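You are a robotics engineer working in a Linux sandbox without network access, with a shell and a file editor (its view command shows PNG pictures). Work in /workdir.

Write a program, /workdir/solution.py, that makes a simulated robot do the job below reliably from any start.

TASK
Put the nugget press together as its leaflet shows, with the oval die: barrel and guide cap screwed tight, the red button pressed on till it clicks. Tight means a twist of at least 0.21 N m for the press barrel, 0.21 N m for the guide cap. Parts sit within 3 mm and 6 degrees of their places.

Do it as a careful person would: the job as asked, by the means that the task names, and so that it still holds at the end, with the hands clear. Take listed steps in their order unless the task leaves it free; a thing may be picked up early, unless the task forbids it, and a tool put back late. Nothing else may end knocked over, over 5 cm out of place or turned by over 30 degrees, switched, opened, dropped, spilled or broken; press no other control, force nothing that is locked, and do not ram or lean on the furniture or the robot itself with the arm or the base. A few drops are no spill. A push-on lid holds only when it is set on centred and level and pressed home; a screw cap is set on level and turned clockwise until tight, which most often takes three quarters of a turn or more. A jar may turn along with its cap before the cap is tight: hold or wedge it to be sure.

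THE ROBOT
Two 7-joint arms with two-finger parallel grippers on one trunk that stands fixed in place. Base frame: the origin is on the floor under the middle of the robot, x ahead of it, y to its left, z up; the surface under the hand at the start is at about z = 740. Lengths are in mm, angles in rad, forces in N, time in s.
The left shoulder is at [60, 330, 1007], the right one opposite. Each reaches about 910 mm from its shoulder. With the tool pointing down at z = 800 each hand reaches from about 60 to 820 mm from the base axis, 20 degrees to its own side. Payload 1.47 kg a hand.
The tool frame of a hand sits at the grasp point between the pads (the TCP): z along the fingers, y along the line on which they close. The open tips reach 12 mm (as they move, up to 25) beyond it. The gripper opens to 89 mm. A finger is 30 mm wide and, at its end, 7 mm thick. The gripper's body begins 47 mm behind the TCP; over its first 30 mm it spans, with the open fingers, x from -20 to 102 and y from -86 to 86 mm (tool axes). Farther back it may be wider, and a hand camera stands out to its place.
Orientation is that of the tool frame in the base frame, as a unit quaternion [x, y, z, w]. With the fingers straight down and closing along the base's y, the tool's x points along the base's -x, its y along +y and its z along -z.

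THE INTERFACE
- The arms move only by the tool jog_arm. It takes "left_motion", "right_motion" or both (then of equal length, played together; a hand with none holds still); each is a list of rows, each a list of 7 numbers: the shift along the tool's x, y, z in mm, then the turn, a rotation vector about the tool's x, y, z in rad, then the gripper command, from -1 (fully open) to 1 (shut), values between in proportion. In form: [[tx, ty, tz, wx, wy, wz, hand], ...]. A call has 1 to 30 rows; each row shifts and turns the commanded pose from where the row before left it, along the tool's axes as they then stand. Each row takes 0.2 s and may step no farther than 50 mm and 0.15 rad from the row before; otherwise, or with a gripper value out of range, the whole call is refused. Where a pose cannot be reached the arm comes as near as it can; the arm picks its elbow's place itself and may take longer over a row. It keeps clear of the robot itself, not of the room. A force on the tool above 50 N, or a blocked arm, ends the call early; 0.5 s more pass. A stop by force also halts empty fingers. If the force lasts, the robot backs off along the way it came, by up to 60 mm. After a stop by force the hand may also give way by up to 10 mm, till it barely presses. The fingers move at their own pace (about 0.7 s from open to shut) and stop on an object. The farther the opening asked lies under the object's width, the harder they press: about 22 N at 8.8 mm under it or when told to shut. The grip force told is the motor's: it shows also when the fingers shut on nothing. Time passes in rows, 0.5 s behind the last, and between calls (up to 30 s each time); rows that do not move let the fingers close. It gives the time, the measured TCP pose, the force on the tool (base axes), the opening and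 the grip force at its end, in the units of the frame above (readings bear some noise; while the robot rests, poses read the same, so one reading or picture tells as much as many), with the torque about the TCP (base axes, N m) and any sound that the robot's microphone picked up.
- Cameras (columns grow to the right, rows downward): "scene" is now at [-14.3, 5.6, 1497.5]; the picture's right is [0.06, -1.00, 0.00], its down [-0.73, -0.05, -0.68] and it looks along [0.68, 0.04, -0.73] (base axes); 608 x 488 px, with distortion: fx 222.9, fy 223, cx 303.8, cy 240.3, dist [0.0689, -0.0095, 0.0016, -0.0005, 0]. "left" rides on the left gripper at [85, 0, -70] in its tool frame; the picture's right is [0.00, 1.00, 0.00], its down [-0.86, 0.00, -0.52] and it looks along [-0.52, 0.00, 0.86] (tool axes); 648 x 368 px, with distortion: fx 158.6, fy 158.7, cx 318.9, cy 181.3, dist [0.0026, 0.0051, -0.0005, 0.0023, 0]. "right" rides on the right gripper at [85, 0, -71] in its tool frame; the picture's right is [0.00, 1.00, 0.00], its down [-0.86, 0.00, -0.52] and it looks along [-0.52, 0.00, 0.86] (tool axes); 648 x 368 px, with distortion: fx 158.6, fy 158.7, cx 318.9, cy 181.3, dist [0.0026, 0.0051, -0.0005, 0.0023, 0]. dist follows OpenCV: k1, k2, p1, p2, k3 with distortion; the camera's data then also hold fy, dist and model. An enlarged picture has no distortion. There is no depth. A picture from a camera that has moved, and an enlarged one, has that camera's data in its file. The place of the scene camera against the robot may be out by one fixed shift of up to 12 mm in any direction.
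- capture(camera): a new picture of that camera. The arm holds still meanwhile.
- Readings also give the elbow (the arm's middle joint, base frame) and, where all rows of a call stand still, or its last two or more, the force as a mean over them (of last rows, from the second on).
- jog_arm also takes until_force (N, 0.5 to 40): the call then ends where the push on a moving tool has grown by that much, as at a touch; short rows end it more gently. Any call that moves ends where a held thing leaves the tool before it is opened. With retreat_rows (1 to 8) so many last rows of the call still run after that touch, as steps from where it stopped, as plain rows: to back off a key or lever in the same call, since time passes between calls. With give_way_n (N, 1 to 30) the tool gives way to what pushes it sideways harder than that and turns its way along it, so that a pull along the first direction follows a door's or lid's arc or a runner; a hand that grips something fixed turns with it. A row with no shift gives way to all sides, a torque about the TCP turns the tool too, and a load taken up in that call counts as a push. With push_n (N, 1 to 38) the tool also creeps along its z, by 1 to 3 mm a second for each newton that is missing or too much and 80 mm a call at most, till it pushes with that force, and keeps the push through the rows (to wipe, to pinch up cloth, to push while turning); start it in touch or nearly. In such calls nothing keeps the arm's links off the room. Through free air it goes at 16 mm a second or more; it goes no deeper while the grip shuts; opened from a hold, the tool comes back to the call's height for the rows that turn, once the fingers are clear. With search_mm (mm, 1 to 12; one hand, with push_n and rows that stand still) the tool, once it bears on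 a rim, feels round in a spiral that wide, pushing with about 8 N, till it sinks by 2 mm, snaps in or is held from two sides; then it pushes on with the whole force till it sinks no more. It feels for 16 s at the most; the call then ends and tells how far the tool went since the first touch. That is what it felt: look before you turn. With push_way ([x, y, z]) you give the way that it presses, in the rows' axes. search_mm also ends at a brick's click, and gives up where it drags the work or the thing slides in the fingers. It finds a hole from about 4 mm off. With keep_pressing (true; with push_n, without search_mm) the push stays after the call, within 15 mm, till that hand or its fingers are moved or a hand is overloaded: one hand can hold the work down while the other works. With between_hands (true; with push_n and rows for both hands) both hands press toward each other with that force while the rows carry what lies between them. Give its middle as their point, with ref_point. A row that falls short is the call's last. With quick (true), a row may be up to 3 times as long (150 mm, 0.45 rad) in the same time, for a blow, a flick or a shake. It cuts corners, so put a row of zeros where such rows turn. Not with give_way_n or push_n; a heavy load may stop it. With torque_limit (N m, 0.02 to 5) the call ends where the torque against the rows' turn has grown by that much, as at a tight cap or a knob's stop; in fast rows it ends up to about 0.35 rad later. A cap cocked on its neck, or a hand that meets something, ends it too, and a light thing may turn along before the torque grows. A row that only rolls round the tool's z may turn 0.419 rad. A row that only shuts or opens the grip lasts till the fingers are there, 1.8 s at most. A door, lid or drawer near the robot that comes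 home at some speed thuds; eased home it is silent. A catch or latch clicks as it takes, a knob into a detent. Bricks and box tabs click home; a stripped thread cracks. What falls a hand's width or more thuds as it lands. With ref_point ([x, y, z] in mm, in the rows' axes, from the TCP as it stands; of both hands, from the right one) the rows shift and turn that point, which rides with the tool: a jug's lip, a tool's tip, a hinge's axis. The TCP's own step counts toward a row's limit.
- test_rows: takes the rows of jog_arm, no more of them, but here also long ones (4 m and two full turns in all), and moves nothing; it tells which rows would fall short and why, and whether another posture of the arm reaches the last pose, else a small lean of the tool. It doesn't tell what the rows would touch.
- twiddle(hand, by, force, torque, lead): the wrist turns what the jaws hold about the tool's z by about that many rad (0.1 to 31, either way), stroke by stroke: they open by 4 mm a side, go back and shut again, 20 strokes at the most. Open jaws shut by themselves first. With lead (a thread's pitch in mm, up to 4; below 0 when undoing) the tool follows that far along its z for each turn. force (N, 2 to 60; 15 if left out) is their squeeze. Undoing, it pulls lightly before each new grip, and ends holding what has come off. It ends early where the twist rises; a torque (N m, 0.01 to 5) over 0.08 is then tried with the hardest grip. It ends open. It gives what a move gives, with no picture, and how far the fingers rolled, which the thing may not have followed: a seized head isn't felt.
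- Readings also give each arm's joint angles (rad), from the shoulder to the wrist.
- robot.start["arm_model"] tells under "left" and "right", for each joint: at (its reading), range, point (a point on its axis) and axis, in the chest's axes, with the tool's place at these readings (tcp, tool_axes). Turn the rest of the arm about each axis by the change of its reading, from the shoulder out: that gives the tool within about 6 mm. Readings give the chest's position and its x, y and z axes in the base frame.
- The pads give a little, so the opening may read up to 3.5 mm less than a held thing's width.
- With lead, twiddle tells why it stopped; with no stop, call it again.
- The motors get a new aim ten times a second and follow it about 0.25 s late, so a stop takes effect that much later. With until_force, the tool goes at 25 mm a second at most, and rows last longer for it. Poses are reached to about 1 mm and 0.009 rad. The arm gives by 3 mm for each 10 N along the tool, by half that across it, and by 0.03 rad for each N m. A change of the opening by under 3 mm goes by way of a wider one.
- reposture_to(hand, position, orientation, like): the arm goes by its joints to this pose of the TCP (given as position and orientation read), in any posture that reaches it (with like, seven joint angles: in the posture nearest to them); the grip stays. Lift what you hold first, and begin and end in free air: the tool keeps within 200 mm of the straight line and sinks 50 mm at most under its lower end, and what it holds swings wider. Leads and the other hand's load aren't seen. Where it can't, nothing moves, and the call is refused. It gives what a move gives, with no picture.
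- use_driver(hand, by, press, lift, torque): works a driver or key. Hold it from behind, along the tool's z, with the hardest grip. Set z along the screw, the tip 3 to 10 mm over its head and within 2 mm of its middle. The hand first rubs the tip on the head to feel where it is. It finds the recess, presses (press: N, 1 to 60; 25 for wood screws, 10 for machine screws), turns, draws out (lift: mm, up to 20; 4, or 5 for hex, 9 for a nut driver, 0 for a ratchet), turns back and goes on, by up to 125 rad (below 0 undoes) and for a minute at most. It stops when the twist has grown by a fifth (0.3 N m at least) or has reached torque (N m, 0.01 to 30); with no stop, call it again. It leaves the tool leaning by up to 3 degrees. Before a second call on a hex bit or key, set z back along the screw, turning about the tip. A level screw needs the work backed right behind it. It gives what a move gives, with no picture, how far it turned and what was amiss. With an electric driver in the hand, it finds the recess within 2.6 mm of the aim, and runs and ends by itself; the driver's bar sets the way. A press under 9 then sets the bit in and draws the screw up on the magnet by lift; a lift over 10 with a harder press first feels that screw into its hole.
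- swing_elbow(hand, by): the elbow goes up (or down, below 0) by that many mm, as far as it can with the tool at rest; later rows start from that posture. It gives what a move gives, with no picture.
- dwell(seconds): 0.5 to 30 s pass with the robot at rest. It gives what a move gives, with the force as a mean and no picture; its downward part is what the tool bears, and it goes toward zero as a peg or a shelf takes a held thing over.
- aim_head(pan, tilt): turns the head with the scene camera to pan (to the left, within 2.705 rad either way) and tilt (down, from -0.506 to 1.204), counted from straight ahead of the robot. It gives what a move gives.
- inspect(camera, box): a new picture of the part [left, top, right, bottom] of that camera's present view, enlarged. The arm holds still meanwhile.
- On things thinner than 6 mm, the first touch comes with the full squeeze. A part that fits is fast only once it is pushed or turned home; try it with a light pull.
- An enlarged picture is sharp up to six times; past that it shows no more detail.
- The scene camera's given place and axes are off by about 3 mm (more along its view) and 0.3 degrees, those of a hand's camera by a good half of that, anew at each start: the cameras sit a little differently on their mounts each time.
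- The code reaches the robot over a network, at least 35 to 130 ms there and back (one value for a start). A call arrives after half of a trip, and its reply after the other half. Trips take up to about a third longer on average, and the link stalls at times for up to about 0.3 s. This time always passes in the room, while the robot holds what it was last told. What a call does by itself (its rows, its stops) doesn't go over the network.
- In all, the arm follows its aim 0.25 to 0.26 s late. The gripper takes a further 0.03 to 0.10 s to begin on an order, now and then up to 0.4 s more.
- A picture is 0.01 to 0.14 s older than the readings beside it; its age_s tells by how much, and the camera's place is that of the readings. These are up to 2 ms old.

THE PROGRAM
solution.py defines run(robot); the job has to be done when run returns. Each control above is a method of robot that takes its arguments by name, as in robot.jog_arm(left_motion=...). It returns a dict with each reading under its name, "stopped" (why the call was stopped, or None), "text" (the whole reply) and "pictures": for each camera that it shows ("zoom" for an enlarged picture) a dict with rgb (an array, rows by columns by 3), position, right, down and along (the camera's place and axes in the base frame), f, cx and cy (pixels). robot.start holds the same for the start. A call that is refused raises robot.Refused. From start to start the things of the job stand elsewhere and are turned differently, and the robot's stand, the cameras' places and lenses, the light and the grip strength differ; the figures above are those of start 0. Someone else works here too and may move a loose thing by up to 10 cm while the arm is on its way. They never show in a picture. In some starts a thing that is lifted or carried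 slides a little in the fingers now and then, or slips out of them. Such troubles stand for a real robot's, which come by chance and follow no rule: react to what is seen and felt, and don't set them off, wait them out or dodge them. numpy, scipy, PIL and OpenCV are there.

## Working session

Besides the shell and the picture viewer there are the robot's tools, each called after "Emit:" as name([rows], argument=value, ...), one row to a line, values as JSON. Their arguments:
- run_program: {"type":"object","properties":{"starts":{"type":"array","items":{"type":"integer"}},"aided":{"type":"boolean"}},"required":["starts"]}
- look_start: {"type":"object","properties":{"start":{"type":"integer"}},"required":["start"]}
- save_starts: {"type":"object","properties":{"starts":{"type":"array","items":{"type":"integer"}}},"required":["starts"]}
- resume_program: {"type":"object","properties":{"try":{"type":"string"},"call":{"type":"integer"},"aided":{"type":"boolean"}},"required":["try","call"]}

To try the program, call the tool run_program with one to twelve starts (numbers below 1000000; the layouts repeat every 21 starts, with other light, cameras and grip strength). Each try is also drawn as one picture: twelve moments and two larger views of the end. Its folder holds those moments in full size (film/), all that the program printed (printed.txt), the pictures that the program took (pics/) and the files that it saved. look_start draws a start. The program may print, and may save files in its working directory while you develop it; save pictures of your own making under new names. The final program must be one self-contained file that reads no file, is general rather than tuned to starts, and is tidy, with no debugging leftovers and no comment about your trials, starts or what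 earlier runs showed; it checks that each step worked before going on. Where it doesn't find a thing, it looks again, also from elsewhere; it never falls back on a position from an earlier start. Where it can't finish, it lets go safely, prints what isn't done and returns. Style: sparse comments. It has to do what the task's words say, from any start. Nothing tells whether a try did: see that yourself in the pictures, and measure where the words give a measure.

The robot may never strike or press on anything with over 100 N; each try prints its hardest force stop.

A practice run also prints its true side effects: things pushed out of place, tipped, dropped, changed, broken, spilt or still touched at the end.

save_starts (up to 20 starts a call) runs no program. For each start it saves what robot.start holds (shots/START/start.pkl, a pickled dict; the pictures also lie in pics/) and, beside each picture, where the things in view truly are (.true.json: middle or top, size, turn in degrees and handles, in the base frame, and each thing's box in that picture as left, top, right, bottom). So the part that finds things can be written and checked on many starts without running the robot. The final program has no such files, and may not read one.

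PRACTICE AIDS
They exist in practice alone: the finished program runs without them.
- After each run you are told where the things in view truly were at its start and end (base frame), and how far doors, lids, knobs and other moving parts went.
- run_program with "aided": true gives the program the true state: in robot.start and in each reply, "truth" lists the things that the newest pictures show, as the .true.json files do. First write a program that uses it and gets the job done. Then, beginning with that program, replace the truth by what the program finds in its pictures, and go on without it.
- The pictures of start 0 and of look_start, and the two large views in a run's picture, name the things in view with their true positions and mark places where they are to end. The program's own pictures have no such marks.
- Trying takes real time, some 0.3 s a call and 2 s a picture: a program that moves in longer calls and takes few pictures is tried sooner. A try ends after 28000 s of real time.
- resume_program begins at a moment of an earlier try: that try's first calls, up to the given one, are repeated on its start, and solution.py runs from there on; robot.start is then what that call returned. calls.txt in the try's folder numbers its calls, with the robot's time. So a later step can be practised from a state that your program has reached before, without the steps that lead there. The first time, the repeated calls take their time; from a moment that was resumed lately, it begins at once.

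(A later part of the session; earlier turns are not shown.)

```bash
cd /workdir && cat src/d_motion.py src/e_bench.py
```

```text
# ---------------------------------------------------------------- moving

class Trouble(Exception):
    """A step did not go as planned."""


class FellShort(Trouble):
    """An arm did not reach a pose."""


class Lost(Trouble):
    """A part cannot be found or cannot be taken."""


@dataclass(eq=False)
class Grip:
    thing: Thing
    pose: np.ndarray  # of the tool, in the thing's frame
    width: float
    cost: float = 0.0

    @property
    def opening(self):
        return min(self.width + 22, max(self.width + 12, 80))


def leaning(azimuth, lean):
    """The tool's axes with the fingers leaning toward the azimuth and the camera on the far side."""
    return yaw(azimuth) @ pitch(-lean) @ np.diag([1.0, -1, -1, 1])


def azimuth_of(tool):
    return wrap(np.degrees(np.arctan2(tool[..., 1, 1], tool[..., 0, 1])) + 90)


def stretch(side, tool):
    """The distance from the shoulder to the wrist; the arm is straight at 649."""
    along = tool[..., :3, 2]
    arm = np.array([60, 330 * SIDE[side], 1007]) - place(tool) + 246.8 * along
    return np.hypot(np.sum(arm * along, -1), norm(np.cross(arm, along)) - 76)


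def twist(side, tool):
    """How far the hand is turned from the way its arm points."""
    return abs(wrap(azimuth_of(tool) - np.degrees(np.arctan2(tool[1, 3] - 330 * SIDE[side], tool[0, 3] - 60))))


def paced(poses, speed, turn):
    """Poses along a line of poses, at most `speed` and `turn` apart, easing in and out."""
    along = np.cumsum([0] + [max(norm(place(b) - place(a)) / speed, norm(turn_between(a, b)) / turn, 1e-6)
                             for a, b in zip(poses, poses[1:])])
    ticks = np.arange(1, np.ceil(along[-1]) + 3)
    steps = np.minimum(np.minimum(ticks, ticks[::-1]), 3)
    at = np.interp(np.cumsum(steps) / steps.sum() * along[-1], along, np.arange(len(poses)))
    legs = np.minimum(at.astype(int), len(poses) - 2)
    return [blend(poses[leg], poses[leg + 1], value - leg) for leg, value in zip(legs, at)]


def overpass(corners, body, relief, floor):
    """The lowest way along the corners on which the body's points stay above the floor and clear of all things."""
    path = [corners[0]]
    for a, b in zip(corners, corners[1:]):
        count = 1 + int(max(norm(place(b)[:2] - place(a)[:2]) / 12, norm(turn_between(a, b)) / 6))
        path.extend(blend(a, b, np.arange(1, count + 1) / count))
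    path = np.array(path)
    points = carry(path, body)
    heights = path[:, 2, 3] + np.maximum(relief.rise(points) + 15, floor - points[..., 2].min(1))
    heights[[0, -1]] = np.maximum(heights, path[:, 2, 3])[[0, -1]]
    heights = np.minimum(np.maximum.accumulate(heights), np.maximum.accumulate(heights[::-1])[::-1])
    apart = np.abs(np.subtract.outer(np.arange(len(path)), np.arange(len(path))))
    path[:, 2, 3] = np.max(heights - 25 * np.maximum(apart - 1, 0), 1)
    return np.array([corners[0], *path, corners[-1]])


def courses(side, start, goal, things, opening, load=None):
    """Ways up, across and down, the best of each kind first. A load goes low and round things rather than over them."""
    body, relief = hand_skin(opening, 18), Relief(things, 13)
    if load:
        body = np.vstack([body, carry(inv(load.pose), load.thing.skin[:300])])

    def way(*vias):
        return overpass([start, *vias, goal], body, relief, TABLE + (15 if load else 85))

    def cost(path):
        risk = np.ones(len(path))
        if load:
            points = carry(path @ inv(load.pose), load.thing.skin[:30])
            risk += (points[..., 2].min(1) - TABLE) / 20 + 3 * np.any(relief.under(points) > TABLE + 3, 1)
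        steps = np.maximum(norm(np.diff(place(path), axis=0)), 8)
        return steps @ (risk[1:] + risk[:-1]) + 500 * np.sum(np.maximum(stretch(side, path) - 634, 0))

    def detours(kind):
        low, high = sorted([start[1, 3], goal[1, 3]])
        paths = []
        for corner in lattice(np.arange(515, 700, 35), np.clip(np.arange(low - 70, high + 71, 35), -300, 340), [0]):
            before, after = (norm(place(end)[:2] - corner[:2]) for end in (start, goal))
            share = before / (before + after)
            vias = blend(start, goal, np.array({"even": [share], "early": [1], "late": [0], "upright": [0, 1]}[kind]))
            if kind == "upright":
                vias = np.array([leaning(azimuth_of(via), 10) for via in vias])
            vias[:, :3, 3] = *corner[:2], 0
            paths.append(way(*vias))
        return sorted(paths, key=cost)[:9:4]

    direct = way()
    simple = not load and stretch(side, direct).max() < 634
    if simple:
        yield direct
    even, early = detours("even"), detours("early")
    yield from sorted([even[0], early[0]] + [direct] * (not simple), key=cost)
    late, erect = detours("late"), detours("upright")
    yield from sorted([late[0], erect[0]], key=cost)
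    yield from sorted(even[1:] + early[1:] + late[1:] + erect[1:], key=cost)


def thinned(path, count=22):
    return [*path[::len(path) // count + 1], path[-1]]


class Rig:
    """The robot with its latest readings and what is known about its cameras."""

    def __init__(self, robot):
        self.robot, self.readings = robot, robot.start
        self.hands = {side: Hand(self, side) for side in SIDE}
        self.lenses = dict(robot.start["pictures"])
        self.mounts = {side: inv(hand.pose) @ camera_pose(self.lenses[side]) for side, hand in self.hands.items()}
        self.mounts["scene"] = np.eye(4)
        self.greys = {}

    def call(self, control, **arguments):
        try:
            reply = getattr(self.robot, control)(**arguments)
        except self.robot.Refused as refusal:
            raise Trouble(f"{control} was refused: {refusal}") from refusal
        if "left_position" in reply:
            self.readings = reply
        return reply

    def aim_head(self, pan, down):
        self.call("aim_head", pan=float(np.radians(pan)), tilt=float(np.radians(down)))
        self.lenses["scene"] = self.call("capture", camera="scene")["pictures"]["scene"]

    def view(self, camera, point, radius):
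        """An enlarged picture of what lies within the radius of a point."""
        self.call("dwell", seconds=0.6)
        hand, lens = self.hands.get(camera), self.lenses[camera]
        carrier = hand.pose if hand else camera_pose(lens)
        local = carry(inv(carrier @ self.mounts[camera]), point) + radius * np.array([[-1, -1, 0], [1, 1, 0]])
        local[:, 2] = np.maximum(local[:, 2], norm(local[:, :2]) / 2.5)
        corners, size = pixel(lens, local), np.array(lens["rgb"].shape[1::-1])
        half = np.clip(np.max(np.ptp(corners, axis=0) / size), 1 / 6, 1) * size / 2
        centre = np.clip(corners.mean(0), half, size - half)
        box = [int(value) for value in (*(centre - half), *(centre + half))]
        picture = self.call("inspect", camera=camera, box=box)["pictures"]["zoom"]
        view = View(picture, camera, carrier, self.mounts[camera], [(carrier, hand.width)] if hand else [])
        view.grey = self.greys.setdefault(camera, view.table_colour(point))
        return view


class Hand:
    def __init__(self, rig, side):
        self.rig, self.side = rig, side
        self.opening, self.load, self.parked = 89.0, None, False
        self.home = shift(540, 600 * SIDE[side], 1000) @ leaning(0, 10)

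    def read(self, name):
        return np.array(self.rig.readings[f"{self.side}_{name}"], float)

    @property
    def pose(self):
        turn = Rotation.from_quat(self.read("orientation"))
        return shift(*self.read("position")) @ spin(turn.as_rotvec(degrees=True))

    @property
    def held(self):
        """The pose of the thing in the fingers."""
        return self.pose @ inv(self.load.pose)

    @property
    def width(self):
        return float(self.read("grip_width"))

    @property
    def push(self):
        """How hard the hand presses down."""
        return float(self.read("contact_force")[2])

    def rows(self, path):
        grip = 1 - 2 * self.opening / 89
        return [[float(value) for value in (*place(inv(a) @ b), *np.radians(turn_between(a, b)), grip)]
                for a, b in zip([self.pose, *path], path)]

    def follow(self, path, **options):
        """Goes through the poses, a row each; gives why it was stopped, if it was."""
        rows = self.rows([*path, path[-1]])
        for first in range(0, len(rows), 30):
            reply = self.rig.call("jog_arm", **{f"{self.side}_motion": rows[first:first + 30]}, **options)
            self.parked = False
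            if self.load and self.width < 0.6 * self.load.width:
                raise Trouble(f"the {self.load.thing.name} slipped from the fingers")
            if reply["stopped"]:
                return reply["stopped"]
        if norm(place(self.pose) - place(path[-1])) > 8 and "out of reach" in reply["text"]:
            raise FellShort(f"the {self.side} hand fell short")
        return None

    def move(self, *legs, speed=30):
        """Goes through free air; each leg is a list of poses."""
        path = [self.pose]
        for leg in legs:
            if norm(place(leg[-1]) - place(path[-1])) > 1 or norm(turn_between(path[-1], leg[-1])) > 0.5:
                path += paced([path[-1], *leg], speed, 7)
        why = self.follow(path)
        if why:
            raise Trouble(f"the {self.side} hand was stopped: {why}")

    def feel(self, *poses, force=3.0, speed=4):
        """Goes slowly and stops at a touch; tells whether the way was free."""
        return not self.follow(paced([self.pose, *poses], speed, 3), until_force=force)

    def lift(self, height):
        return self.feel(raised(self.pose, height), force=8, speed=6)

    def settle(self, goal):
        for _ in range(4):
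            if norm(place(goal) - place(self.pose)) < 0.55 and norm(turn_between(self.pose, goal)) < 0.7:
                break
            self.feel(blend(self.pose, goal, 0.8), force=8)

    def grip(self, opening):
        if opening != self.opening:
            self.opening = opening
            self.rig.call("jog_arm", **{f"{self.side}_motion": self.rows([self.pose])})

    def go(self, goal, things, then=()):
        """Takes the first way on which the arm reaches the goal, and after it the other poses; tells if there is one."""
        if norm(place(goal) - place(self.pose)) < 3 and norm(turn_between(self.pose, goal)) < 3:
            return True
        for path in courses(self.side, self.pose, goal, things, round(self.width), self.load):
            if self.reaches([path[1], *thinned(path[2:]), *then]):
                self.move(list(path[1:2]), list(path[2:-1]), list(path[-1:]), speed=20 if self.load else 35)
                return True
            print("   no way", CALLS, self.side, show(goal), self.read("joint angles").round(2).tolist(), LAST[0]["text"][22:130].replace("\n", " "))  # DBG
        return False

    def travel(self, goal, things, then=()):
        """Goes to a pose; an empty hand that finds no way takes a fresh posture first."""
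        if self.go(goal, things, then):
            return
        if self.load or self.parked:
            raise Trouble(f"the {self.side} hand finds no way")
        self.park(things)
        self.travel(goal, things, then)

    def reaches(self, poses):
        return "fall short" not in self.rig.call("test_rows", **{f"{self.side}_motion": self.rows(poses)})["text"]

    def take_posture(self):
        """Goes home by the joints, elbow up and out, wrist in the middle of its roll."""
        self.rig.call("reposture_to", hand=self.side, position=place(self.home).tolist(),
                      orientation=Rotation.from_matrix(self.home[:3, :3]).as_quat().tolist(),
                      like=[-1.0, 0.5, 0.7, 1.8, 0.3, 1.0, -0.3])
        self.parked = True

    def park(self, things):
        if self.parked:
            return
        for _ in range(8):
            with suppress(FellShort):
                if self.go(self.home, things) or self.pose[2, 3] > 990 and self.pose[0, 3] < 600:
                    return self.take_posture()
                high = raised(self.pose, max(1000 - self.pose[2, 3], 0))
                self.move([high], [shift(min(560 - high[0, 3], 0)) @ high])
        raise Trouble(f"the {self.side} hand cannot get away")

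    def view(self, point, radius):
        return self.rig.view(self.side, point, radius)


# ---------------------------------------------------------------- finding things

def clarity(thing):
    """A good match of a thing in a close look; steel and black show fainter edges."""
    return {PAN: 0.53, PISTON: 0.62, BARREL: 0.65, CAP: 0.67, HANDLE: 0.7}.get(thing, 0.78)


class Bench:
    """Knows where things are, and looks for them."""

    def __init__(self, rig):
        self.rig, self.poses, self.last_seen = rig, {}, {}

    @property
    def stand(self):
        return self.poses[STAND]

    def things(self, *but):
        return [(thing, pose) for thing, pose in self.poses.items() if thing not in but]

    def park(self, but=None):
        for hand in self.rig.hands.values():
            if hand is not but:
                hand.park(self.things())

    def find_stand(self):
        for head, y, within in ((None, 0, 3), ((0, 48), 0, 30), ((25, 48), 350, 30), ((-25, 48), -350, 30)):
            if head:
                self.rig.aim_head(*head)
            middle = np.array([700, y, TABLE + 30])
            view = self.rig.view("scene", middle, 240)
            match, pose = search(view, STAND, upright(STAND, within=within), middle, (160, 260))
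            print("stand", round(match, 2), pose is not None and show(pose), view.grey)  # DBG
            if match > 0.4:
                self.poses[STAND] = pose
                return
        raise Trouble("the stand is not to be seen")

    def overview(self):
        """The left and right halves of the table from the scene camera: pairs of a middle and a view."""
        self.park()
        middles = place(self.stand) + [[-75, 135, 10], [-75, -135, 10]]
        return [(middle, self.rig.view("scene", middle, 170)) for middle in middles]

    def find_leaflet(self, halves):
        views, others = [view for _, view in halves], self.things(LEAFLET)
        starts = ranked(result for turn in np.arange(-8, 8.1, 0.5) for result in peaks(
            views, LEAFLET, self.stand @ shift(90, 0, 1) @ yaw(turn) @ pitch(-60), spread(36, 60, 0, 1.5), 1.5, others))
        match, pose = best_of(views, LEAFLET, starts[:4], FLAT, others)
        print("leaflet", round(match, 2), show(inv(self.stand) @ pose), cpu())  # DBG
        if match:
            self.poses[LEAFLET] = pose

    def standing(self, halves, thing):
        """The best (match, pose) of a thing that stands as it was laid out."""
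        rests = upright(thing, within=45 if thing is PAN else 180)
        if thing in (DIE, NOODLE_DIE):
            rests = upright(thing, TABLE + BOARD.high[2]) + rests * (BOARD in self.poses)
        return best(search(view, thing, rests, middle, (175, 170), self.things(thing)) for middle, view in halves)

    def survey(self, halves, thing, least):
        match, pose = self.standing(halves, thing)
        print("survey", thing.name, round(match, 2), pose is not None and show(pose), cpu())  # DBG
        if match > least:
            self.poses[thing], self.last_seen[thing] = pose, halves

    def lookouts(self, side, height):
        """Poses from which a hand sees the stand from above and aslant, from as far round as it reaches."""
        points = []
        for back, lean, order in ((100, 45, 1), (10, 33, -1)):
            tools = [self.stand @ yaw(azimuth) @ shift(-back, 0, height) @ leaning(0, lean)
                     for azimuth in range(-60, 61, 10)]
            tools = [tool for tool in tools if stretch(side, tool) < 622]
            points += (tools[:1] + tools[1:][-1:])[::order]
        return points

    def calibrate(self):
        """Measures the stand's place and the hand cameras' mounts, and corrects the scene camera by them."""
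        rough, sightings = self.stand, {}
        for hand in self.rig.hands.values():
            for tool in self.lookouts(hand.side, 170):
                hand.travel(tool, self.things())
                view = hand.view(carry(rough, [-10, 0, 40]), 80)
                starts = [pose for z in (-4, 0, 4)
                          for _, pose in peaks([view], STAND, raised(rough, z), spread(22, 22, 0, 1.2), 1.2)]
                match, pose = best_of([view], STAND, starts, [5, 5, 5, 0.3, 0.3, 2])
                print("calib", hand.side, round(match, 2), show(pose), view.grey)  # DBG
                if match > 0.4:
                    sightings[view] = pose
            hand.park(self.things())
        if any(sum(view.camera == side for view in sightings) < 2 for side in SIDE):
            raise Trouble("the hand cameras do not see the stand well")
        stand = calibrate(sightings, STAND, rough, self.rig.mounts)
        error = shift(*(place(stand) - place(rough)))
        self.poses = {thing: error @ pose for thing, pose in self.things()} | {STAND: stand}
        scene = camera_pose(self.rig.lenses["scene"])
        self.rig.mounts["scene"] = inv(scene) @ error @ scene @ self.rig.mounts["scene"]
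        print("calibrated", show(stand), [round(view.match(STAND, stand), 2) for view in sightings], cpu())  # DBG

    def near(self, view, thing, span):
        """The best (match, pose) of a thing about where it was last seen; in doubt it has stayed there."""
        pose, others = self.poses[thing], self.things(thing)
        stayed = best_of([view], thing, [pose], FLAT, others)
        if stayed[0] > 0.9 * clarity(thing):
            return stayed
        moved = search(view, thing, [shift(*-place(pose)[:2]) @ pose], place(pose), (span, span), others)
        return moved if moved[0] > stayed[0] + 0.07 else stayed

    def track(self, view, thing, span):
        match, pose = self.near(view, thing, span)
        print("  track", thing.name, round(match, 2), pose is not None and show(pose)); true(thing.name)  # DBG
        if match < 0.35:
            del self.poses[thing]
            raise Trouble(f"the {thing.name} is not where it was")
        self.poses[thing] = pose

    def refresh(self, loose, wanted):
        """Sees whether the loose things are still in their places; the wanted one is left for a closer search."""
        halves = self.overview()
        for thing in loose:
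            if thing in self.poses and any(self.near(view, thing, 4)[0] > 0.4 for _, view in halves):
                if tilt(self.poses[thing]) < 3 and self.poses[thing][2, 3] < TABLE + 3:
                    self.last_seen[thing] = halves
            elif thing in self.poses or thing is not wanted:
                self.survey(halves, thing, 0.5)
        return halves

    def look_at(self, thing, pose):
        """Two views of a thing from well apart, by the hand that sees it best."""
        others, middle = self.things(thing), carry(pose, thing.middle)
        things, points = [*others, (thing, pose)], carry(pose, thing.skin[:60])
        relief, pairs = Relief(things, 13), []
        for side, hand in self.rig.hands.items():
            stations = []
            for azimuth, (back, lean) in itertools.product(range(-80, 81, 20), ((25, 33), (115, 45))):
                tool = shift(*middle) @ yaw(azimuth) @ shift(-back, 0, 25 + thing.radius) @ leaning(0, lean)
                tool = raised(tool, max(0, relief.rise(carry(tool, hand_skin(80, 18))) + 25))
                if stretch(side, tool) < 622 and twist(side, tool) < 80:
                    eye = place(tool @ self.rig.mounts[side])
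                    seen = 1 - hidden(eye, [(tool, 80)], points, others).mean()
                    stations.append((seen * min(1, 200 / norm(eye - middle)), unit(eye - middle), tool))
            for (one, ray, tool), (two, other_ray, other_tool) in itertools.combinations(stations, 2):
                worth = np.sqrt(one * two) * np.minimum(abs(ray - other_ray)[:2], 0.38).sum() * (1.5 - hand.parked / 2)
                pairs.append((worth - abs(azimuth_of(tool) - azimuth_of(other_tool)) / 5000, (hand, tool, other_tool)))
        if not pairs:
            return []
        hand, *tools = best(pairs)[1]
        self.park(but=hand)
        views = []
        for tool in sorted(tools, key=lambda tool: norm(place(tool) - place(hand.pose))):
            hand.travel(tool, things)
            hand.grip(max(hand.opening, 80))
            views.append(hand.view(middle, 1.3 * thing.radius + 15))
        return views

    def examine(self, thing, pose, berths=()):
        """Takes a close look where a thing seems to be, in one of its berths or anyhow; tells whether it is there."""
        self.poses.pop(thing, None)
        views, others, middle = self.look_at(thing, pose), self.things(), carry(pose, thing.middle)
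        if not views:
            return False
        slack, (enough, sure) = [2, 2, 2, 2, 2, 5], clarity(thing) * np.array([0.65, 0.83])
        berths = [berth for berth in berths if norm(carry(berth, thing.middle) - middle) < 70]
        match, found = best_of(views, thing, berths[:1], slack, others)
        if match < sure:
            starts = ranked(result for berth in (*berths, pose)
                            for result in peaks(views, thing, berth, spread(4, 4, 1, 1), 1, others))
            starts = starts[:3] + [climb(views, thing, start, others) for start in starts[:2]]
            match, found = best([(match + 0.02, found), best_of(views, thing, starts, slack, others)])
        if match < sure:
            match, found = best([(match, found), *rummage(views, thing, middle, [12 + thing.radius / 5] * 2, others)])
        print("  examine", thing.name, round(match, 2), found is not None and show(found), CALLS, cpu()); true(thing.name)  # DBG
        if match > enough:
            self.poses[thing] = thing.tidy(found)
        return match > enough

    def suspects(self, halves, thing, berths):
        """Poses worth a close look for a thing that is missing."""
        match, pose = self.standing(halves, thing)
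        print("  standing", round(match, 2), pose is not None and show(pose), cpu())  # DBG
        if match > 0.6:
            yield pose
        found = [(match, pose)]
        for (_, view), (_, earlier) in zip(halves, self.last_seen.get(thing, ())):
            view.compare(earlier)
        for middle, view in halves:
            found += rummage([view], thing, middle, (190, 180), self.things())
            found += [(view.match(thing, berth, self.things()), berth) for berth in berths]
        print("  suspects", [(round(float(m), 2), show(p).round().tolist()) for m, p in sorted(found, key=lambda r: -r[0])[:5] if m], cpu()); true(thing.name)  # DBG
        yield from ranked(result for result in found if result[0] > 0.22)[:8]
        yield berths[0]
        for hand in self.rig.hands.values():
            for tool in self.lookouts(hand.side, 240)[:2]:
                self.park(but=hand)
                hand.travel(tool, self.things())
                middle = carry(self.stand, [-30, 0, 0])
                found = rummage([hand.view(middle, 190)], thing, middle, (150, 200), self.things())
                print("  suspects", hand.side, [(round(float(m), 2), show(p).round().tolist()) for m, p in sorted(found, key=lambda r: -r[0])[:5]], cpu())  # DBG
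                yield from ranked(result for result in found if result[0] > 0.35)[:3]

    def find(self, halves, thing, berths):
        tried = []
        for pose in self.suspects(halves, thing, berths):
            middle = carry(pose, thing.middle)
            if all(norm(middle - other) > 12 for other in tried):
                tried.append(middle)
                if self.examine(thing, pose, berths):
                    return
        raise Lost(f"the {thing.name} is nowhere to be seen")
```

```bash
cd /workdir && cat src/c_vision.py; cat dev/hooks.py dev/mk.py dev/x_faults.py; cat /tmp/sets.py
```

```text
# ---------------------------------------------------------------- seeing

FLAT, FREE, PLAY = np.array([[5, 5, 0, 0, 0, 8], [3, 3, 2, 5, 5, 8], [0.2, 0.2, 0.2, 0, 0, 0]])


def pixel(picture, local):
    """Where points given in a camera's own axes fall in its full, distorted picture."""
    x, y = (local[..., :2] / local[..., 2:]).T
    k1, k2, p1, p2, k3 = picture["dist"]
    r2 = x * x + y * y
    gain = 1 + r2 * (k1 + r2 * (k2 + r2 * k3))
    x, y = x * gain + 2 * p1 * x * y + p2 * (r2 + 2 * x * x), y * gain + 2 * p2 * x * y + p1 * (r2 + 2 * y * y)
    return np.array([picture["cx"] + picture["f"] * x, picture["cy"] + picture["f"] * y]).T


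def camera_pose(picture):
    pose = shift(*picture["position"])
    pose[:3, :3] = Rotation.from_matrix(np.c_[picture["right"], picture["down"], picture["along"]]).as_matrix()
    return pose


def hidden(eye, hands, points, things, own=None):
    """Which points lie behind one of the (tool, opening) hands or one of the (thing, pose) pairs."""
    rays = unit(eye - points)
    blocked = np.zeros(len(points), bool)
    for tool, opening in hands:
        start, way = carry(inv(tool), points)[:, None], (rays @ tool[:3, :3])[:, None] + 1e-9
        boxes = np.array(finger_boxes(opening) + PALM)
        ends = (boxes[..., 0] - 0.8 - start) / way, (boxes[..., 1] + 0.8 - start) / way
        enter, leave = np.minimum(*ends).max(-1), np.maximum(*ends).min(-1)
        blocked |= np.any((leave > np.maximum(enter, 0)) & (enter < norm(eye - points)[:, None]), 1)
    for thing, pose in things:
        start, way = carry(inv(pose), points), rays @ pose[:3, :3]
        nearest = np.maximum(np.sum((thing.middle - start) * way, 1), 0)
        todo = np.flatnonzero(~blocked & (norm(start + way * nearest[:, None] - thing.middle) < thing.radius))
        end = np.minimum(nearest + thing.radius, norm(eye - points))
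        gone = np.maximum(nearest - thing.radius, 0) + (0 if thing is own else 1.5)
        margin = -0.2 if thing is own else 0.3
        while len(todo):
            d = thing.distance(start[todo] + way[todo] * gone[todo, None])
            blocked[todo[d < margin]] = True
            gone[todo] += np.maximum(d, 0.8)
            todo = todo[(d >= margin) & (gone[todo] < end[todo])]
    return blocked


class View:
    """An enlarged picture from a camera at `carrier @ mount`, with the hands that may hide things in it."""

    def __init__(self, picture, camera, carrier, mount, hands=()):
        self.camera, self.carrier, self.hands, self.grey = camera, carrier, hands, None
        self.pose = carrier @ mount
        self.f, self.centre = picture["f"], np.array([picture["cx"], picture["cy"]])
        self.rgb = np.asarray(picture["rgb"], np.float32)
        self.size = np.array(self.rgb.shape[1::-1])
        self.log = np.log(self.rgb + 25)
        self.smooth = cv2.GaussianBlur(self.log, (0, 0), 0.8)
        self.maps = {"new": np.ones(self.rgb.shape[:2], np.float32)}

    def project(self, points):
        local = (points - self.pose[:3, 3]) @ self.pose[:3, :3]
        return local[..., :2] / np.maximum(local[..., 2:], 1) * self.f + self.centre

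    def scale(self, point):
        return self.f / max((point - self.pose[:3, 3]) @ self.pose[:3, 2], 1)

    def shows(self, uv, border=3):
        return np.all((uv >= border) & (uv < self.size - border - 1), -1)

    def sample(self, image, points, offsets, *layer):
        """The image's values at the points, with a row for each offset; 0 outside of the picture."""
        points = ((points - self.pose[:3, 3]) @ self.pose[:3, :3]).T.astype(np.float32)
        offsets = (offsets @ self.pose[:3, :3]).T.astype(np.float32)
        x, y, z = points[:, None] + offsets[..., None]
        gain = np.float32(self.f) / np.maximum(z, 1)
        u, v = ((a * gain + np.float32(c + 0.5)).astype(np.int32) for a, c in zip((x, y), self.centre))
        shown = (u >= 0) & (v >= 0) & (u < self.size[0]) & (v < self.size[1])
        return image[(*layer, v * shown, u * shown)] * shown

    def table_colour(self, point):
        """The colour of the grey table round a point, to which all other colours are referred."""
        points = lattice(np.arange(-140, 100, 8), np.arange(-200, 201, 8), [0]) + [*point[:2], TABLE]
        uv = self.project(points[~self.hidden(points, ())])
        colours = self.rgb[tuple(uv[self.shows(uv)].astype(int).T[::-1])]
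        if len(colours) < 20:
            colours = self.rgb[::8, ::8].reshape(-1, 3)
        saturation = np.ptp(colours, axis=1) / (colours.max(1) + 1)
        return np.median(colours[saturation <= np.median(saturation)], 0) + 1

    def colour(self, name):
        if name not in self.maps:
            rgb = cv2.GaussianBlur(self.rgb, (0, 0), 1.2) / self.grey
            hue, sat, val = cv2.split(cv2.cvtColor(rgb.astype(np.float32), cv2.COLOR_RGB2HSV))

            def tint(middle, width, least):
                return ramp(np.abs(wrap(hue - middle)), width + 8, width) * ramp(sat, least - 0.12, least)

            pale, shade = ramp(sat, 0.42, 0.28), self.smooth.mean(-1)
            size = max(3, int(5 * self.f / (self.pose[2, 3] - TABLE) * abs(self.pose[2, 2])) | 1)
            spotted = cv2.morphologyEx(shade, cv2.MORPH_BLACKHAT, np.ones((size + 2, size + 2), np.uint8))
            self.maps.update(red=tint(0, 10, 0.4), green=tint(135, 35, 0.27), yellow=tint(44, 12, 0.36),
                             wood=tint(32, 10, 0.3), steel=pale, white=pale * ramp(val, 0.85, 1.15),
                             black=ramp(val, 0.85, 0.6) * ramp(sat, 0.6, 0.45), dark=ramp(val, 0.85, 0.6),
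                             plain=ramp(cv2.dilate(spotted, np.ones((size, size), np.uint8)), 0.3, 0.12))
        return self.maps[name]

    def edge_maps(self, blur):
        """For eight directions: how much each pixel looks like an edge that runs across that direction."""
        blur = 2.0 ** round(np.log2(max(blur, 1)))
        if blur not in self.maps:
            gx, gy = (cv2.Sobel(self.smooth, cv2.CV_32F, *d) / 8 for d in ((1, 0), (0, 1)))
            slopes = np.array([norm(gx * np.cos(a) + gy * np.sin(a)) for a in np.arange(8) * np.pi / 8], np.float32)
            strength = slopes / (slopes + 0.03)
            strength = np.maximum(strength - np.roll(strength, 4, 0), 0)
            spread = np.ones((int(blur) // 2 * 2 + 1,) * 2, np.uint8)
            self.maps[blur] = np.array([cv2.GaussianBlur(cv2.dilate(s, spread), (0, 0), blur / 2) for s in strength])
        return self.maps[blur]

    def compare(self, earlier):
        """Makes "new" a colour: that of whatever has changed since an earlier picture of the same place."""
        change = cv2.GaussianBlur(self.log - earlier.log, (0, 0), 1.5)
        change -= np.median(change, (0, 1))
        self.maps["new"] = cv2.dilate(ramp(np.abs(change).max(-1), 0.06, 0.14), np.ones((3, 3), np.uint8))

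    def hidden(self, points, things, own=None):
        return hidden(place(self.pose), self.hands, points, things, own)

    def outline(self, thing, pose, others=(), every=1):
        """The edge points of a thing that nothing hides, with their pixels and their normals in the picture."""
        edges = thing.edges[::every]
        points, tangents = carry(pose, edges[:, :3]), edges[:, 3:6] @ pose[:3, :3].T
        across = np.cross(tangents, points - place(self.pose))
        radius, away = edges[:, 6:], np.maximum(norm(across), 1e-6)[:, None]
        sine = np.clip(radius / away, -1, 1)
        points = points + radius * (across * np.sqrt(1 - sine ** 2) + np.cross(tangents, across) * sine) / away
        uv = self.project(points)
        slanted = away[:, 0] > np.maximum(0.15 * norm(points - place(self.pose)), 1.2 * np.abs(radius[:, 0]))
        keep = np.flatnonzero(slanted & (points[:, 2] > TABLE - 3))
        keep = keep[~self.hidden(points[keep], [(thing, pose), *others], thing)]
        run = unit(self.project(points[keep] + 0.1 * tangents[keep]) - uv[keep])
        return points[keep], uv[keep], np.c_[-run[:, 1], run[:, 0]]

    def nearest_edges(self, uv, normals, reach):
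        """How far along its normal each pixel is from the best edge near it, and how clear that edge is."""
        steps = np.arange(-np.ceil(reach) - 1.5, np.ceil(reach) + 1.6, 0.5)
        profile = 0
        for side in (-2, 0, 2):
            at = uv[:, None] + normals[:, None] * steps[:, None] + side * (normals[:, None, ::-1] * [1, -1])
            profile = profile + cv2.remap(self.smooth, at.astype(np.float32), None, cv2.INTER_LINEAR,
                                          borderMode=cv2.BORDER_REPLICATE) / 3
        slope, steps = norm(profile[:, 2:] - profile[:, :-2]), steps[1:-1]
        before, here, after = slope[:, :-2], slope[:, 1:-1], slope[:, 2:]
        clear = np.where((here >= before) & (here > after), here ** 2 / (here ** 2 + 0.04 ** 2), 0)
        pick = np.arange(len(uv)), np.argmax(clear * np.exp(-(steps[1:-1] / reach) ** 2), 1)
        nudge = 0.25 * (before - after)[pick] / np.minimum((before - 2 * here + after)[pick], -1e-6)
        return steps[1:-1][pick[1]] + np.clip(nudge, -0.5, 0.5), clear[pick] * self.shows(uv)

    def pull(self, thing, pose, others, reach):
        """Edge points, the way in space that each is measured along, their misses in mm and their weights."""
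        points, uv, normals = self.outline(thing, pose, others)
        if not len(points):
            return points, points, np.zeros(0), np.zeros(0)
        scale = self.scale(points.mean(0))
        reach = max(reach * scale, 1.5)
        miss, clear = self.nearest_edges(uv, normals, reach)
        ways = np.stack([np.sum((self.project(points + 0.1 * axis) - uv) * normals, 1) for axis in np.eye(3)], 1)
        weight = clear / (1 + (2.5 * miss / reach) ** 2) ** 2 / (0.25 ** 2 + (1 / scale) ** 2)
        return points, ways / 0.1 / scale, miss / scale, weight

    def bulk(self, thing, pose):
        """From 0 to 1: the weight of a match, which is less where a thing shows only its end or its rim."""
        ray, scatter = unit(place(self.pose) - place(pose)) @ pose[:3, :3], np.cov(thing.skin[:200].T)
        return (ray @ np.linalg.solve(scatter, ray) * np.linalg.eigvalsh(scatter)[0]) ** (1 / 8)

    def painted(self, paint, pose, others=(), offsets=np.zeros((1, 3))):
        """The share of a thing's visible paint that has the right colour, at each of the offsets."""
        share = np.ones(len(offsets))
        for name, points in paint:
            points = carry(pose, points)
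            points = points[~self.hidden(points, others)]
            if len(points):
                share *= self.sample(self.colour(name), points, offsets).mean(1)
        return share

    def scan(self, thing, pose, offsets, grain, others=(), marks=()):
        """How well a thing matches the picture when it is shifted by each of the offsets."""
        score = self.painted([*thing.paint, *marks], pose, others, offsets)
        worth = np.flatnonzero(score > 0.35)
        points, _, normals = self.outline(thing, pose, others, 3) if len(worth) else ([], [], [])
        result = np.zeros(len(offsets))
        if len(points) >= 8:
            bins = np.round(np.arctan2(normals[:, 1], normals[:, 0]) / np.pi * 8).astype(int) % 8
            maps = self.edge_maps(grain * self.scale(points.mean(0)))
            hits = self.sample(maps, points, offsets[worth], bins)
            result[worth] = hits.sum(1) / (len(points) + 6) * (0.5 + 0.5 * score[worth])
        return result

    def match(self, thing, pose, others=()):
        """From 0 to 1: how much of a thing's outline lies on edges, given that its colour is there."""
        points, uv, normals = self.outline(thing, pose, others)
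        if len(points) < 15:
            return 0.0
        near = max(0.3 * self.scale(points.mean(0)), 0.8)
        miss, clear = self.nearest_edges(uv, normals, 1.5 * near)
        return float(np.sum(clear * (np.abs(miss) < near)) / (len(points) + 10)
                     * ramp(self.painted(thing.paint, pose, others)[0], 0.1, 0.6))


def sensitivity(points, ways, frame):
    """How each measure changes with shifts along, and turns about, the axes of a frame."""
    axes = frame[:3, :3]
    return np.c_[ways @ axes, np.radians(np.cross(points - place(frame), ways) @ axes)]


def nudged(frame, step):
    return frame @ shift(*step[:3]) @ spin(step[3:])


def refine(views, thing, pose, slack, others=(), axes=None, reaches=(1.8, 1.2, 0.8, 0.5, 0.5)):
    """Fits a thing's pose. `slack` tells how far it may be out along and about the axes (the base's by default)."""
    prior, total = np.diag(1 / np.maximum(slack, 1e-3) ** 2), np.zeros(6)
    for reach in reaches:
        frame = np.eye(4) if axes is None else axes.copy()
        frame[:3, 3] = carry(pose, thing.middle)
        normal, rhs = prior.copy(), -prior @ total
        for view in views:
            points, ways, miss, weight = view.pull(thing, pose, others, reach)
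            rows = sensitivity(points, ways, frame)
            normal += (rows.T * weight) @ rows
            rhs += (rows.T * weight) @ miss
        step = np.linalg.solve(normal, rhs)
        total += step
        pose = nudged(frame, step) @ inv(frame) @ pose
    return pose


def best(results):
    return max(results, key=lambda result: result[0], default=(0.0, None))


def agreement(views, thing, pose, others):
    """The mean match of a pose in the views, which may be out by a little against each other."""
    poses = [refine([view], thing, pose, PLAY, others, reaches=[0.7] * (len(views) > 1)) for view in views]
    return np.mean([view.match(thing, pose, others) for view, pose in zip(views, poses)])


def best_of(views, thing, starts, slack, others=(), axes=None):
    """Refines each of the starting poses and gives the best (match, pose)."""
    poses = [refine(views, thing, pose, slack, others, axes) for pose in starts]
    return best((agreement(views, thing, pose, others), pose) for pose in poses)


def spread(x, y, z, grain):
    return lattice(*(grain * np.arange(-np.ceil(half / grain), np.ceil(half / grain) + 1) for half in (x, y, z)))


def peaks(views, thing, pose, offsets, grain, others=(), count=1, marks=()):
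    """The best few (score, pose) among the shifts of a pose."""
    scores, found = np.mean([view.scan(thing, pose, offsets, grain, others, marks) for view in views], 0), []
    while len(found) < count and scores.max() > 0:
        offset = offsets[scores.argmax()]
        found.append((scores.max(), shift(*offset) @ pose))
        scores[norm(offsets - offset) < 3 * grain] = 0
    return found


def ranked(results):
    return [pose for _, pose in sorted(results, key=lambda result: -result[0])]


def shortlist(results, thing, others, at_one_place):
    """The best dozen poses in which a thing is clear of the others."""
    poses = []
    for pose in ranked(results):
        middle = carry(pose, thing.middle)
        if (sum(norm(middle - carry(other, thing.middle)) < 6 + thing.radius / 4 for other in poses) < at_one_place
                and all(norm(carry(at, other.middle) - middle) > 4 for other, at in others)
                and clearance(carry(pose, thing.edges[:, :3]), others, 0) > -2.5 - (tilt(pose) > 3) * thing.radius / 10):
            poses.append(pose)
        if len(poses) == 12:
            break
    return poses


def tiles(view, middle, span, grain):
    """Cuts an area into patches in which a thing looks alike: their centres, and the offsets that fill one."""
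    counts = np.ceil(10 * np.asarray(span) / norm(place(view.pose) - middle) - 0.5).clip(1).astype(int)
    half = np.asarray(span) / counts
    centres = lattice(*(size * np.arange(1 - count, count, 2) for size, count in zip(half, counts)), [0])
    return centres + [*middle[:2], 0], spread(*half, 0, grain)


def upright(thing, z=TABLE, within=180):
    if not thing.period:
        return [shift(z=z)]
    within, step = min(within, thing.period / 2), min(12.0, 280 / thing.radius)
    return list(shift(z=z) @ yaw(np.linspace(-within, within, 2 * int(within / step + 0.9) + 1)))


def search(view, thing, rests, middle, span, others=()):
    """The best (match, pose) of a thing within `span` (x, y) of `middle`; `rests` are its poses at the origin."""
    grain = 2.0 if thing.radius < 50 else 3.0
    centres, offsets = tiles(view, middle, span, grain)
    found = [result for centre, rest in itertools.product(centres, rests)
             for result in peaks([view], thing, shift(*centre) @ rest, offsets, grain,
                                 others if max(span) < 30 else (), 3, thing.marks)]
    coarse = shortlist(found, thing, others, 3)
    fine = [result for pose in coarse for result in peaks([view], thing, pose, spread(4, 4, 0, 0.7), 0.7, others, 2)]
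    return best_of([view], thing, ranked(fine)[:5] + coarse[:1], FLAT, others)


@cache
def tumbles(thing):
    """All ways in which a thing may lie, with its middle at the origin, each with the points of its underside."""
    found = []
    for angle in range(0, 46 if thing is PAN else 91 if thing.flips else 181, 15):
        ways = np.linspace(0, 360, max(1, round(24 * np.sin(np.radians(angle)))), endpoint=False)
        for way, twist in itertools.product(ways, range(0, thing.period or 1, 15)):
            pose = yaw(way) @ pitch(angle) @ yaw(twist - way) @ shift(*-thing.middle)
            points = carry(pose, thing.skin[:3000])
            points = points[np.argsort(points[:, 2])]
            lowest = np.unique(np.floor(points[:, :2] / (thing.radius / 6)) @ [1, 1000], return_index=True)[1]
            found.append((pose, points[lowest].astype(np.float32)))
    return found


def climb(views, thing, pose, others):
    """Turns and shifts a pose, in ever smaller steps, for as long as it matches better."""
    for grain in np.geomspace(max(thing.radius / 14, 1), 0.7, 3 if thing.radius > 25 else 2):
        offsets = spread(2 * grain, 2 * grain, grain, grain)
        turns = spin(np.vstack([np.zeros(3), np.eye(3), -np.eye(3)]) * 100 * grain / thing.radius)
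        score = 0
        for _ in range(4):
            better, moved = best(result for turn in turns for result in peaks(
                views, thing, about(carry(pose, thing.middle), turn) @ pose, offsets, grain, others))
            if better < score + 0.004:
                break
            score, pose = better, moved
    return pose


def sway(offsets, gaps):
    """How far a thing's middle could sink by tipping over, from its points' offsets and the gaps under them."""
    return -np.min([np.max(offsets[:, :2] @ way - gaps, -1) for way in ellipse(0.35, 0.35)[::30]], 0)


def steadiness(thing, pose, others):
    """From 0 to 1: whether a thing could rest in a pose, neither afloat nor sunk into something."""
    points = carry(pose, thing.skin[:1500])
    gaps = np.min([points[:, 2] - TABLE, *(other.distance(carry(inv(at), points)) for other, at in others)], 0)
    off = max(abs(gaps.min()), sway(points - carry(pose, thing.middle), gaps) - thing.radius / 25)
    return ramp(off, 9, 3)


def rummage(views, thing, middle, span, others):
    """Like search, for a thing that may have fallen on anything, any way up; gives all (match, pose) worth a look."""
    relief, grain, near = Relief(others, 3), max(2.0, thing.radius / 14), max(span) < 60
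    centres, offsets = tiles(views[0], middle, span, grain)
    traces, found, fresh = [], [], [("new", thing.skin[:24])]
    for view in views:
        trace = view.colour("new") * (view.colour(thing.paint[0][0]) if thing.paint else 1)
        trace = cv2.erode(trace, np.ones((3, 3), np.uint8))
        traces.append(cv2.dilate(trace, np.ones((int(1.4 * thing.radius * view.scale(middle)),) * 2, np.uint8)))
    for centre in centres:
        spots = centre + offsets
        spots[:, 2] = relief.under(spots) + thing.radius / 3
        traced = sum(view.sample(trace, spots, np.zeros((1, 3)))[0] for view, trace in zip(views, traces)) > 0.7
        spots = spots[traced, :2].astype(np.float32)
        for pose, underside in tumbles(thing) if len(spots) else ():
            gaps = underside[:, 2] - relief.under(underside[:, :2] + spots[:, None])
            heights = -gaps.min(1)
            rests = np.c_[spots, heights][sway(underside, gaps + heights[:, None]) < 2 + thing.radius / 25]
            if len(rests):
                mean = np.median(rests, 0)
                found += [(score * views[0].bulk(thing, at), at) for score, at in peaks(
                    views, thing, shift(*mean) @ pose, rests - mean, grain, others if near else (), 2, fresh)]
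    results = [best_of(views, thing, [climb(views, thing, pose, others)], FREE if len(views) > 1 else FLAT, others)
               for pose in shortlist(found, thing, others, 12 if near else 3)]
    return [(match * views[0].painted(fresh, pose, others)[0] * max(view.bulk(thing, pose) for view in views)
             * (0.4 + 0.6 * steadiness(thing, pose, others)), pose) for match, pose in results]


def calibrate(sightings, thing, pose, mounts):
    """Fits a thing's place together with the cameras' mounts, from views and the pose that each one suggests."""
    cameras = sorted({view.camera for view in sightings})
    prior = np.diag(1 / np.maximum(np.r_[4 * FLAT, np.tile([3, 3, 4, 0.2, 0.2, 0.2], len(cameras))], 1e-3) ** 2)
    total = np.zeros(len(prior))
    for reach in (0.7, 1.0, 0.7, 0.5, 0.5):
        normal, rhs = prior.copy(), -prior @ total
        for view, seen in sightings.items():
            seen = pose if total.any() else seen
            points, ways, miss, weight = view.pull(thing, seen, (), reach)
            miss = miss + np.sum(ways * (points - carry(pose @ inv(seen), points)), 1)
            rows = np.zeros((len(points), len(prior)))
            column = 6 + 6 * cameras.index(view.camera)
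            rows[:, :6] = sensitivity(points, ways, pose)
            rows[:, column:column + 6] = -sensitivity(points, ways, view.pose)
            normal += (rows.T * weight) @ rows
            rhs += (rows.T * weight) @ miss
        step = np.linalg.solve(normal, rhs)
        total += step
        pose = nudged(pose, step[:6])
        for camera, part in zip(cameras, step[6:].reshape(-1, 6)):
            mounts[camera] = nudged(mounts[camera], part)
        for view in sightings:
            view.pose = view.carrier @ mounts[view.camera]
    return pose


# ---- dev hooks
import pickle, time
np.set_printoptions(precision=1, suppress=True, linewidth=200)
def show(pose): return np.r_[place(pose), heading(pose), tilt(pose)]
def cpu(): return 'cpu %.0f' % time.process_time()
LOG = []
import builtins
def print(*a):
    with open('log.txt', 'a') as f: builtins.print(*a, file=f)
    if a and str(a[0]).startswith(('Trying', 'The ', 'Not ', 'Stopped')): builtins.print(*a)
_view = Rig.view
def _logged(self, camera, point, radius):
    v = _view(self, camera, point, radius)
    b = globals().get('BENCH')
    LOG.append(dict(n=CALLS[0], camera=camera, carrier=v.carrier, mount=self.mounts[camera].copy(), hands=v.hands, grey=v.grey, f=v.f, cx=v.centre[0], cy=v.centre[1],
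                    point=point, truth=LAST[0].get('truth'), poses={t.name: p.copy() for t, p in b.poses.items()} if b else {},
                    load=[(h.load.thing.name, h.held) for h in self.hands.values() if h.load]))
    if len(LOG) == 1: LOG[0].update(lenses={c: {k: (np.zeros((*np.shape(v)[:2], 0), np.uint8) if k == 'rgb' else v) for k, v in p.items()} for c, p in self.lenses.items()}, state=globals().get('STATE') and {k: STATE[k] for k in ('mounts', 'greys', 'lenses')})
    pickle.dump(LOG, open('log.pkl', 'wb'))
    if LOUD: print('   #%d view %s' % (CALLS[0], camera))
    return v
Rig.view = _logged
CALLS, LAST, LOUD = [0], [None], False
_call = Rig.call
def _counted(self, control, **a):
    r = _call(self, control, **a); CALLS[0] += 1; LAST[0] = r
    if 'out of reach' in r.get('text', ''): print('   #%d' % CALLS[0], [l for l in r['text'].split('\n') if 'reach' in l])
    if r.get('stopped') and not r['stopped'].startswith(('stopped in row')) or r.get('stopped') and 'asked' not in r['stopped']: print('   #%d STOP' % CALLS[0], r['stopped'])
    if r.get('heard'): print('   #%d heard' % CALLS[0], r['heard'])
    return r
Rig.call = _counted
_binit = Bench.__init__
def _keep(self, rig):
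    global BENCH
    _binit(self, rig); BENCH = self
Bench.__init__ = _keep
def true(*words):
    for t in (LAST[0].get('truth') or []):
        if any(w.split()[-1] == t['name'].split()[-1] and w.split()[0] in t['name'] for w in words): print('      true', t['name'], t['centre'], t['yaw'], t['tilt'], t['foot_top_z'])
def lean_of(t): return np.degrees(np.arctan2(t[2, 0], -t[2, 2]))
# mk.py [resume RUN CALL NDONE] [drop NAME:FRACTION[:NTH] ...]  -> builds a dev solution
import sys,pickle,base64,glob,os,subprocess,zlib
import numpy as np
a=sys.argv[1:]; out='\n'
if a and a[0]=='resume':
    run,call,nd=a[1],int(a[2]),int(a[3]); a=a[4:]
    sys.path.insert(0,'/workdir/dev'); from S import runviews
    import cv2
    Ls=runviews(run); off=Ls[0].e.get('off',0)
    before=[l for l in Ls if l.n<=call]; after=[l for l in Ls if l.n>call]
    st=int(run.split('start')[1])
    cal=[l for l in Ls if l.n>36] or Ls
    mounts={l.camera:l.e['mount'] for l in cal}; greys={l.camera:l.e['grey'] for l in Ls}
    state=Ls[0].e.get('state')
    if state: mounts,greys={**state['mounts'],**mounts},{**state['greys'],**greys}
    lenses=(state or {}).get('lenses') or Ls[0].e.get('lenses') or pickle.load(open(f'/workdir/shots/{st}/start.pkl','rb'))['pictures']
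    lenses={c:{k:(np.zeros((*np.shape(v)[:2],0),np.uint8) if k=='rgb' else v) for k,v in p.items()} for c,p in lenses.items()}
    poses=dict((after or before)[0 if after else -1].e['poses'])
    sc=[l for l in before if l.camera=='scene'][-2:]
    seen=[(l.e['point'],{k:l.e[k] for k in ('f','cx','cy','carrier')},cv2.imencode('.png',cv2.imread(l.file))[1].tobytes()) for l in sc]
    blob=base64.b85encode(zlib.compress(pickle.dumps(dict(mounts=mounts,greys=greys,lenses=lenses,poses=poses,seen=seen,nd=nd,call=call)))).decode()
    out+=f'STATE={blob!r}\n'+open('/workdir/dev/restore.py').read()
if a and a[0]=='drop':
    plan={}
    for x in a[1:]:
        if '=' in x:
            st,rest=x.split('='); key=pickle.load(open(f'/workdir/shots/{int(st)%21}/start.pkl','rb'))['left_position']
            plan[tuple(key)]=[(y.split(':')[0],float(y.split(':')[1])) for y in rest.split(',')]
    out+='DROPS=%r\nPLAN=%r\n'%([(x.split(':')[0],float(x.split(':')[1])) for x in a[1:] if ':' in x and '=' not in x],plan)+open('/workdir/dev/drop.py').read()
for x in a:
    if x.endswith('.py'): out+=open(x).read()
open('/tmp/extra.py','w').write(out)
subprocess.run(['/workdir/build.sh','dev','/tmp/extra.py'])

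FAULTS = {}
_routes = Job.routes
def _bent(self, part):
    routes = _routes(self, part)
    f = FAULTS.get(part.thing.name)
    if CARRY[0] and isinstance(f, np.ndarray) and not self.entered(part, self.bench.poses[part.thing]):
        del FAULTS[part.thing.name]; print('   FAULT', part.thing.name)
        if part.thing is PAN: return [[*r[:3], r[3] @ f] for r in routes]
        return [[step @ f for step in r] for r in routes]
    return routes
Job.routes = _bent
_stroke = Job.stroke
NS = Counter()
def _early(self, hand, begin, angle, pace, limit):
    name = hand.load.thing.name; NS[name] += 1
    a, t = _stroke(self, hand, begin, angle, pace, limit)
    f = FAULTS.get(name)
    if f == 'tight' and NS[name] in (3, 4): print('   FAULT tight'); return a, True
    if f == 'abort' and NS[name] == 4: raise Trouble('test abort')
    return a, t
Job.stroke = _early
_run2 = run
def run(robot):
    key = min(PLAN, key=lambda k: norm(np.subtract(k, robot.start['left_position'])))
    FAULTS.update(SETS[list(PLAN).index(key)])
    _run2(robot)

SETS = [{'oval die': yaw(16), 'barrel': 'tight', 'handle': yaw(12)}, {'catch pan': shift(-12), 'oval die': shift(3.5, 2) @ yaw(-10), 'guide cap': 'abort'}]
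```

```bash
cd /workdir && ls runs | tail -12; dev/lg 026_start16 170 | grep -v "no way\|lowered\|^survey\|  options" | sed -n 20,70p; grep -n "" runs/026_start16/calls.txt | sed -n 95,125p | cut -c1-200
```

```text
020_start5
020_start8
021_start1
022_start0
023_start1
024_start12
024_start13
024_start14
024_start15
025_start0
026_start16
026_start17
      true catch pan [706.0, -199.0, 751.0] -86.0 0 [740.0, 763.0]
  held 0.83 [624.2 -70.1 758.6  -0.4   0.6] was [624.3 -70.  758.5   0.    0.4]
      true catch pan [610.0, -70.0, 770.0] -90.0 0 [758.0, 782.0]
  slid [724.4 -69.6 755.9  -0.2   0.1] [-0.3 -0.2 -0.9]
  examine catch pan 0.49 [724.  -69.7 753.2   0.    0.7] [132] cpu 115
      true catch pan [711.0, -69.0, 765.0] -90.0 0 [754.0, 777.0]
oval die [132] cpu 115 280.2
   FAULT oval die
  plan oval die right 52.5 az/lean [(58, 25), (56, 25)] [723.  -69.8 803.  -74.2   0. ] cpu 120
  track oval die 0.7 [580.2  61.7 754.5 -73.5   0. ]
      true oval die [580.0, 62.0, 758.0] -72.0 0 [755.0, 761.0]
  track oval die 0.7 [580.1  61.7 754.5 -72.4   0. ]
      true oval die [580.0, 62.0, 758.0] -72.0 0 [755.0, 761.0]
  held 0.78 [722.4 -69.4 819.4 -74.5   0.6] was [722.3 -69.5 818.8 -74.2   0.5]
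      true oval die [722.0, -70.0, 822.0] -75.0 0 [819.0, 825.0]
  examine oval die 0.66 [723.1 -69.8 790.8  98.6   1.4] [177] cpu 123
      true oval die [723.0, -70.0, 793.0] -77.0 0 [790.0, 796.0]
oval die [177] cpu 123 346.6
  plan oval die right 6 az/lean [(29, 25), (20, 25)] [723.  -69.8 790.8  89.8   0. ] cpu 124
  rub [717.2 -72.8 824.9  28.7 155.3] [-0.1 -0.8  0.6]
  examine oval die 0.69 [723.4 -69.3 790.4  98.8   0.7] [200] cpu 125
      true oval die [723.0, -69.0, 793.0] -78.0 0 [790.0, 796.0]
oval die [200] cpu 125 382.2
  plan oval die right 6 az/lean [(19, 25), (10, 25)] [723.  -69.8 790.4  89.8   0. ] cpu 126
  rub [717.8 -70.8 824.9  18.8 155.5] [0.6 0.2 0.1]
  examine oval die 0.77 [723.7 -69.3 790.3 101.7   0.5] [223] cpu 138
      true oval die [724.0, -69.0, 793.0] -78.0 0 [790.0, 796.0]
oval die [223] cpu 138 418.9
  plan oval die left 6 az/lean [(-18, 26), (-30, 25)] [723.  -69.8 790.3  89.8   0. ] cpu 139
  rub [718.1 -66.7 825.  -18.3 155. ] [ 1.3  0.5 -0.6]
  examine oval die 0.72 [723.3 -69.4 790.6  99.5   0.8] [247] cpu 140
      true oval die [723.0, -69.0, 793.0] -78.0 0 [790.0, 796.0]
oval die [247] cpu 140 468.1
  plan oval die left 6 az/lean [(-40, 25), (-50, 25)] [723.  -69.8 790.6  89.8   0. ] cpu 141
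  rub [718.3 -66.2 825.1 -40.4 155. ] [-0.3 -0.2  0.4]
  examine oval die 0.73 [723.3 -69.7 790.2  99.3   1. ] [271] cpu 142
      true oval die [723.0, -69.0, 793.0] -79.0 0 [790.0, 796.0]
oval die [271] cpu 142 506.8
  plan oval die right 6 az/lean [(-11, 26), (-20, 25)] [723.  -69.8 790.2  89.8   0. ] cpu 143
  rub [717.  -69.1 824.9 -10.6 154.9] [-0.3 -0.6  0.8]
  examine oval die 0.79 [723.7 -69.5 790.4 100.9   0.6] [292] cpu 159
      true oval die [724.0, -69.0, 793.0] -79.0 0 [790.0, 796.0]
oval die [292] cpu 159 543.0
  plan oval die right 6 az/lean [(21, 25), (10, 25)] [723.  -69.8 790.4  89.8   0. ] cpu 160
  rub [718.6 -72.1 824.9  20.8 155.2] [-0.2  0.1  0.7]
  examine oval die 0.78 [723.  -69.8 790.3  99.3   1.1] [314] cpu 178
      true oval die [723.0, -70.0, 793.0] -80.0 0 [790.0, 796.0]
oval die [314] cpu 178 593.6
  plan oval die right 6 az/lean [(29, 26), (20, 25)] [723.  -69.8 790.3  89.8   0. ] cpu 179
  rub [717.5 -72.8 824.9  29.4 155. ] [0.2 0.3 1.3]
  examine oval die 0.82 [723.3 -69.6 790.   98.7   0.9] [338] cpu 180
95:95 216.5 s inspect
96:96 220.8 s test_rows
97:97 221.3 s test_rows
98:98 222.4 s jog_arm
99:99 222.5 s test_rows
100:100 227.7 s jog_arm
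101:101 228.9 s dwell
102:102 228.9 s inspect
103:103 232.0 s jog_arm
104:104 234.8 s jog_arm
105:105 236.0 s dwell
106:106 236.0 s inspect
107:107 238.0 s jog_arm
108:108 239.3 s jog_arm
109:109 240.3 s jog_arm
110:110 241.8 s jog_arm
111:111 242.3 s test_rows
112:112 247.1 s jog_arm
113:113 248.3 s dwell
114:114 248.3 s inspect
115:115 249.9 s jog_arm
116:116 251.3 s jog_arm
117:117 252.6 s jog_arm
118:118 254.0 s jog_arm
119:119 259.1 s jog_arm
120:120 262.9 s jog_arm
121:121 264.4 s jog_arm
122:122 265.4 s jog_arm
123:123 268.2 s jog_arm
124:124 268.7 s test_rows
125:125 271.3 s jog_arm
```

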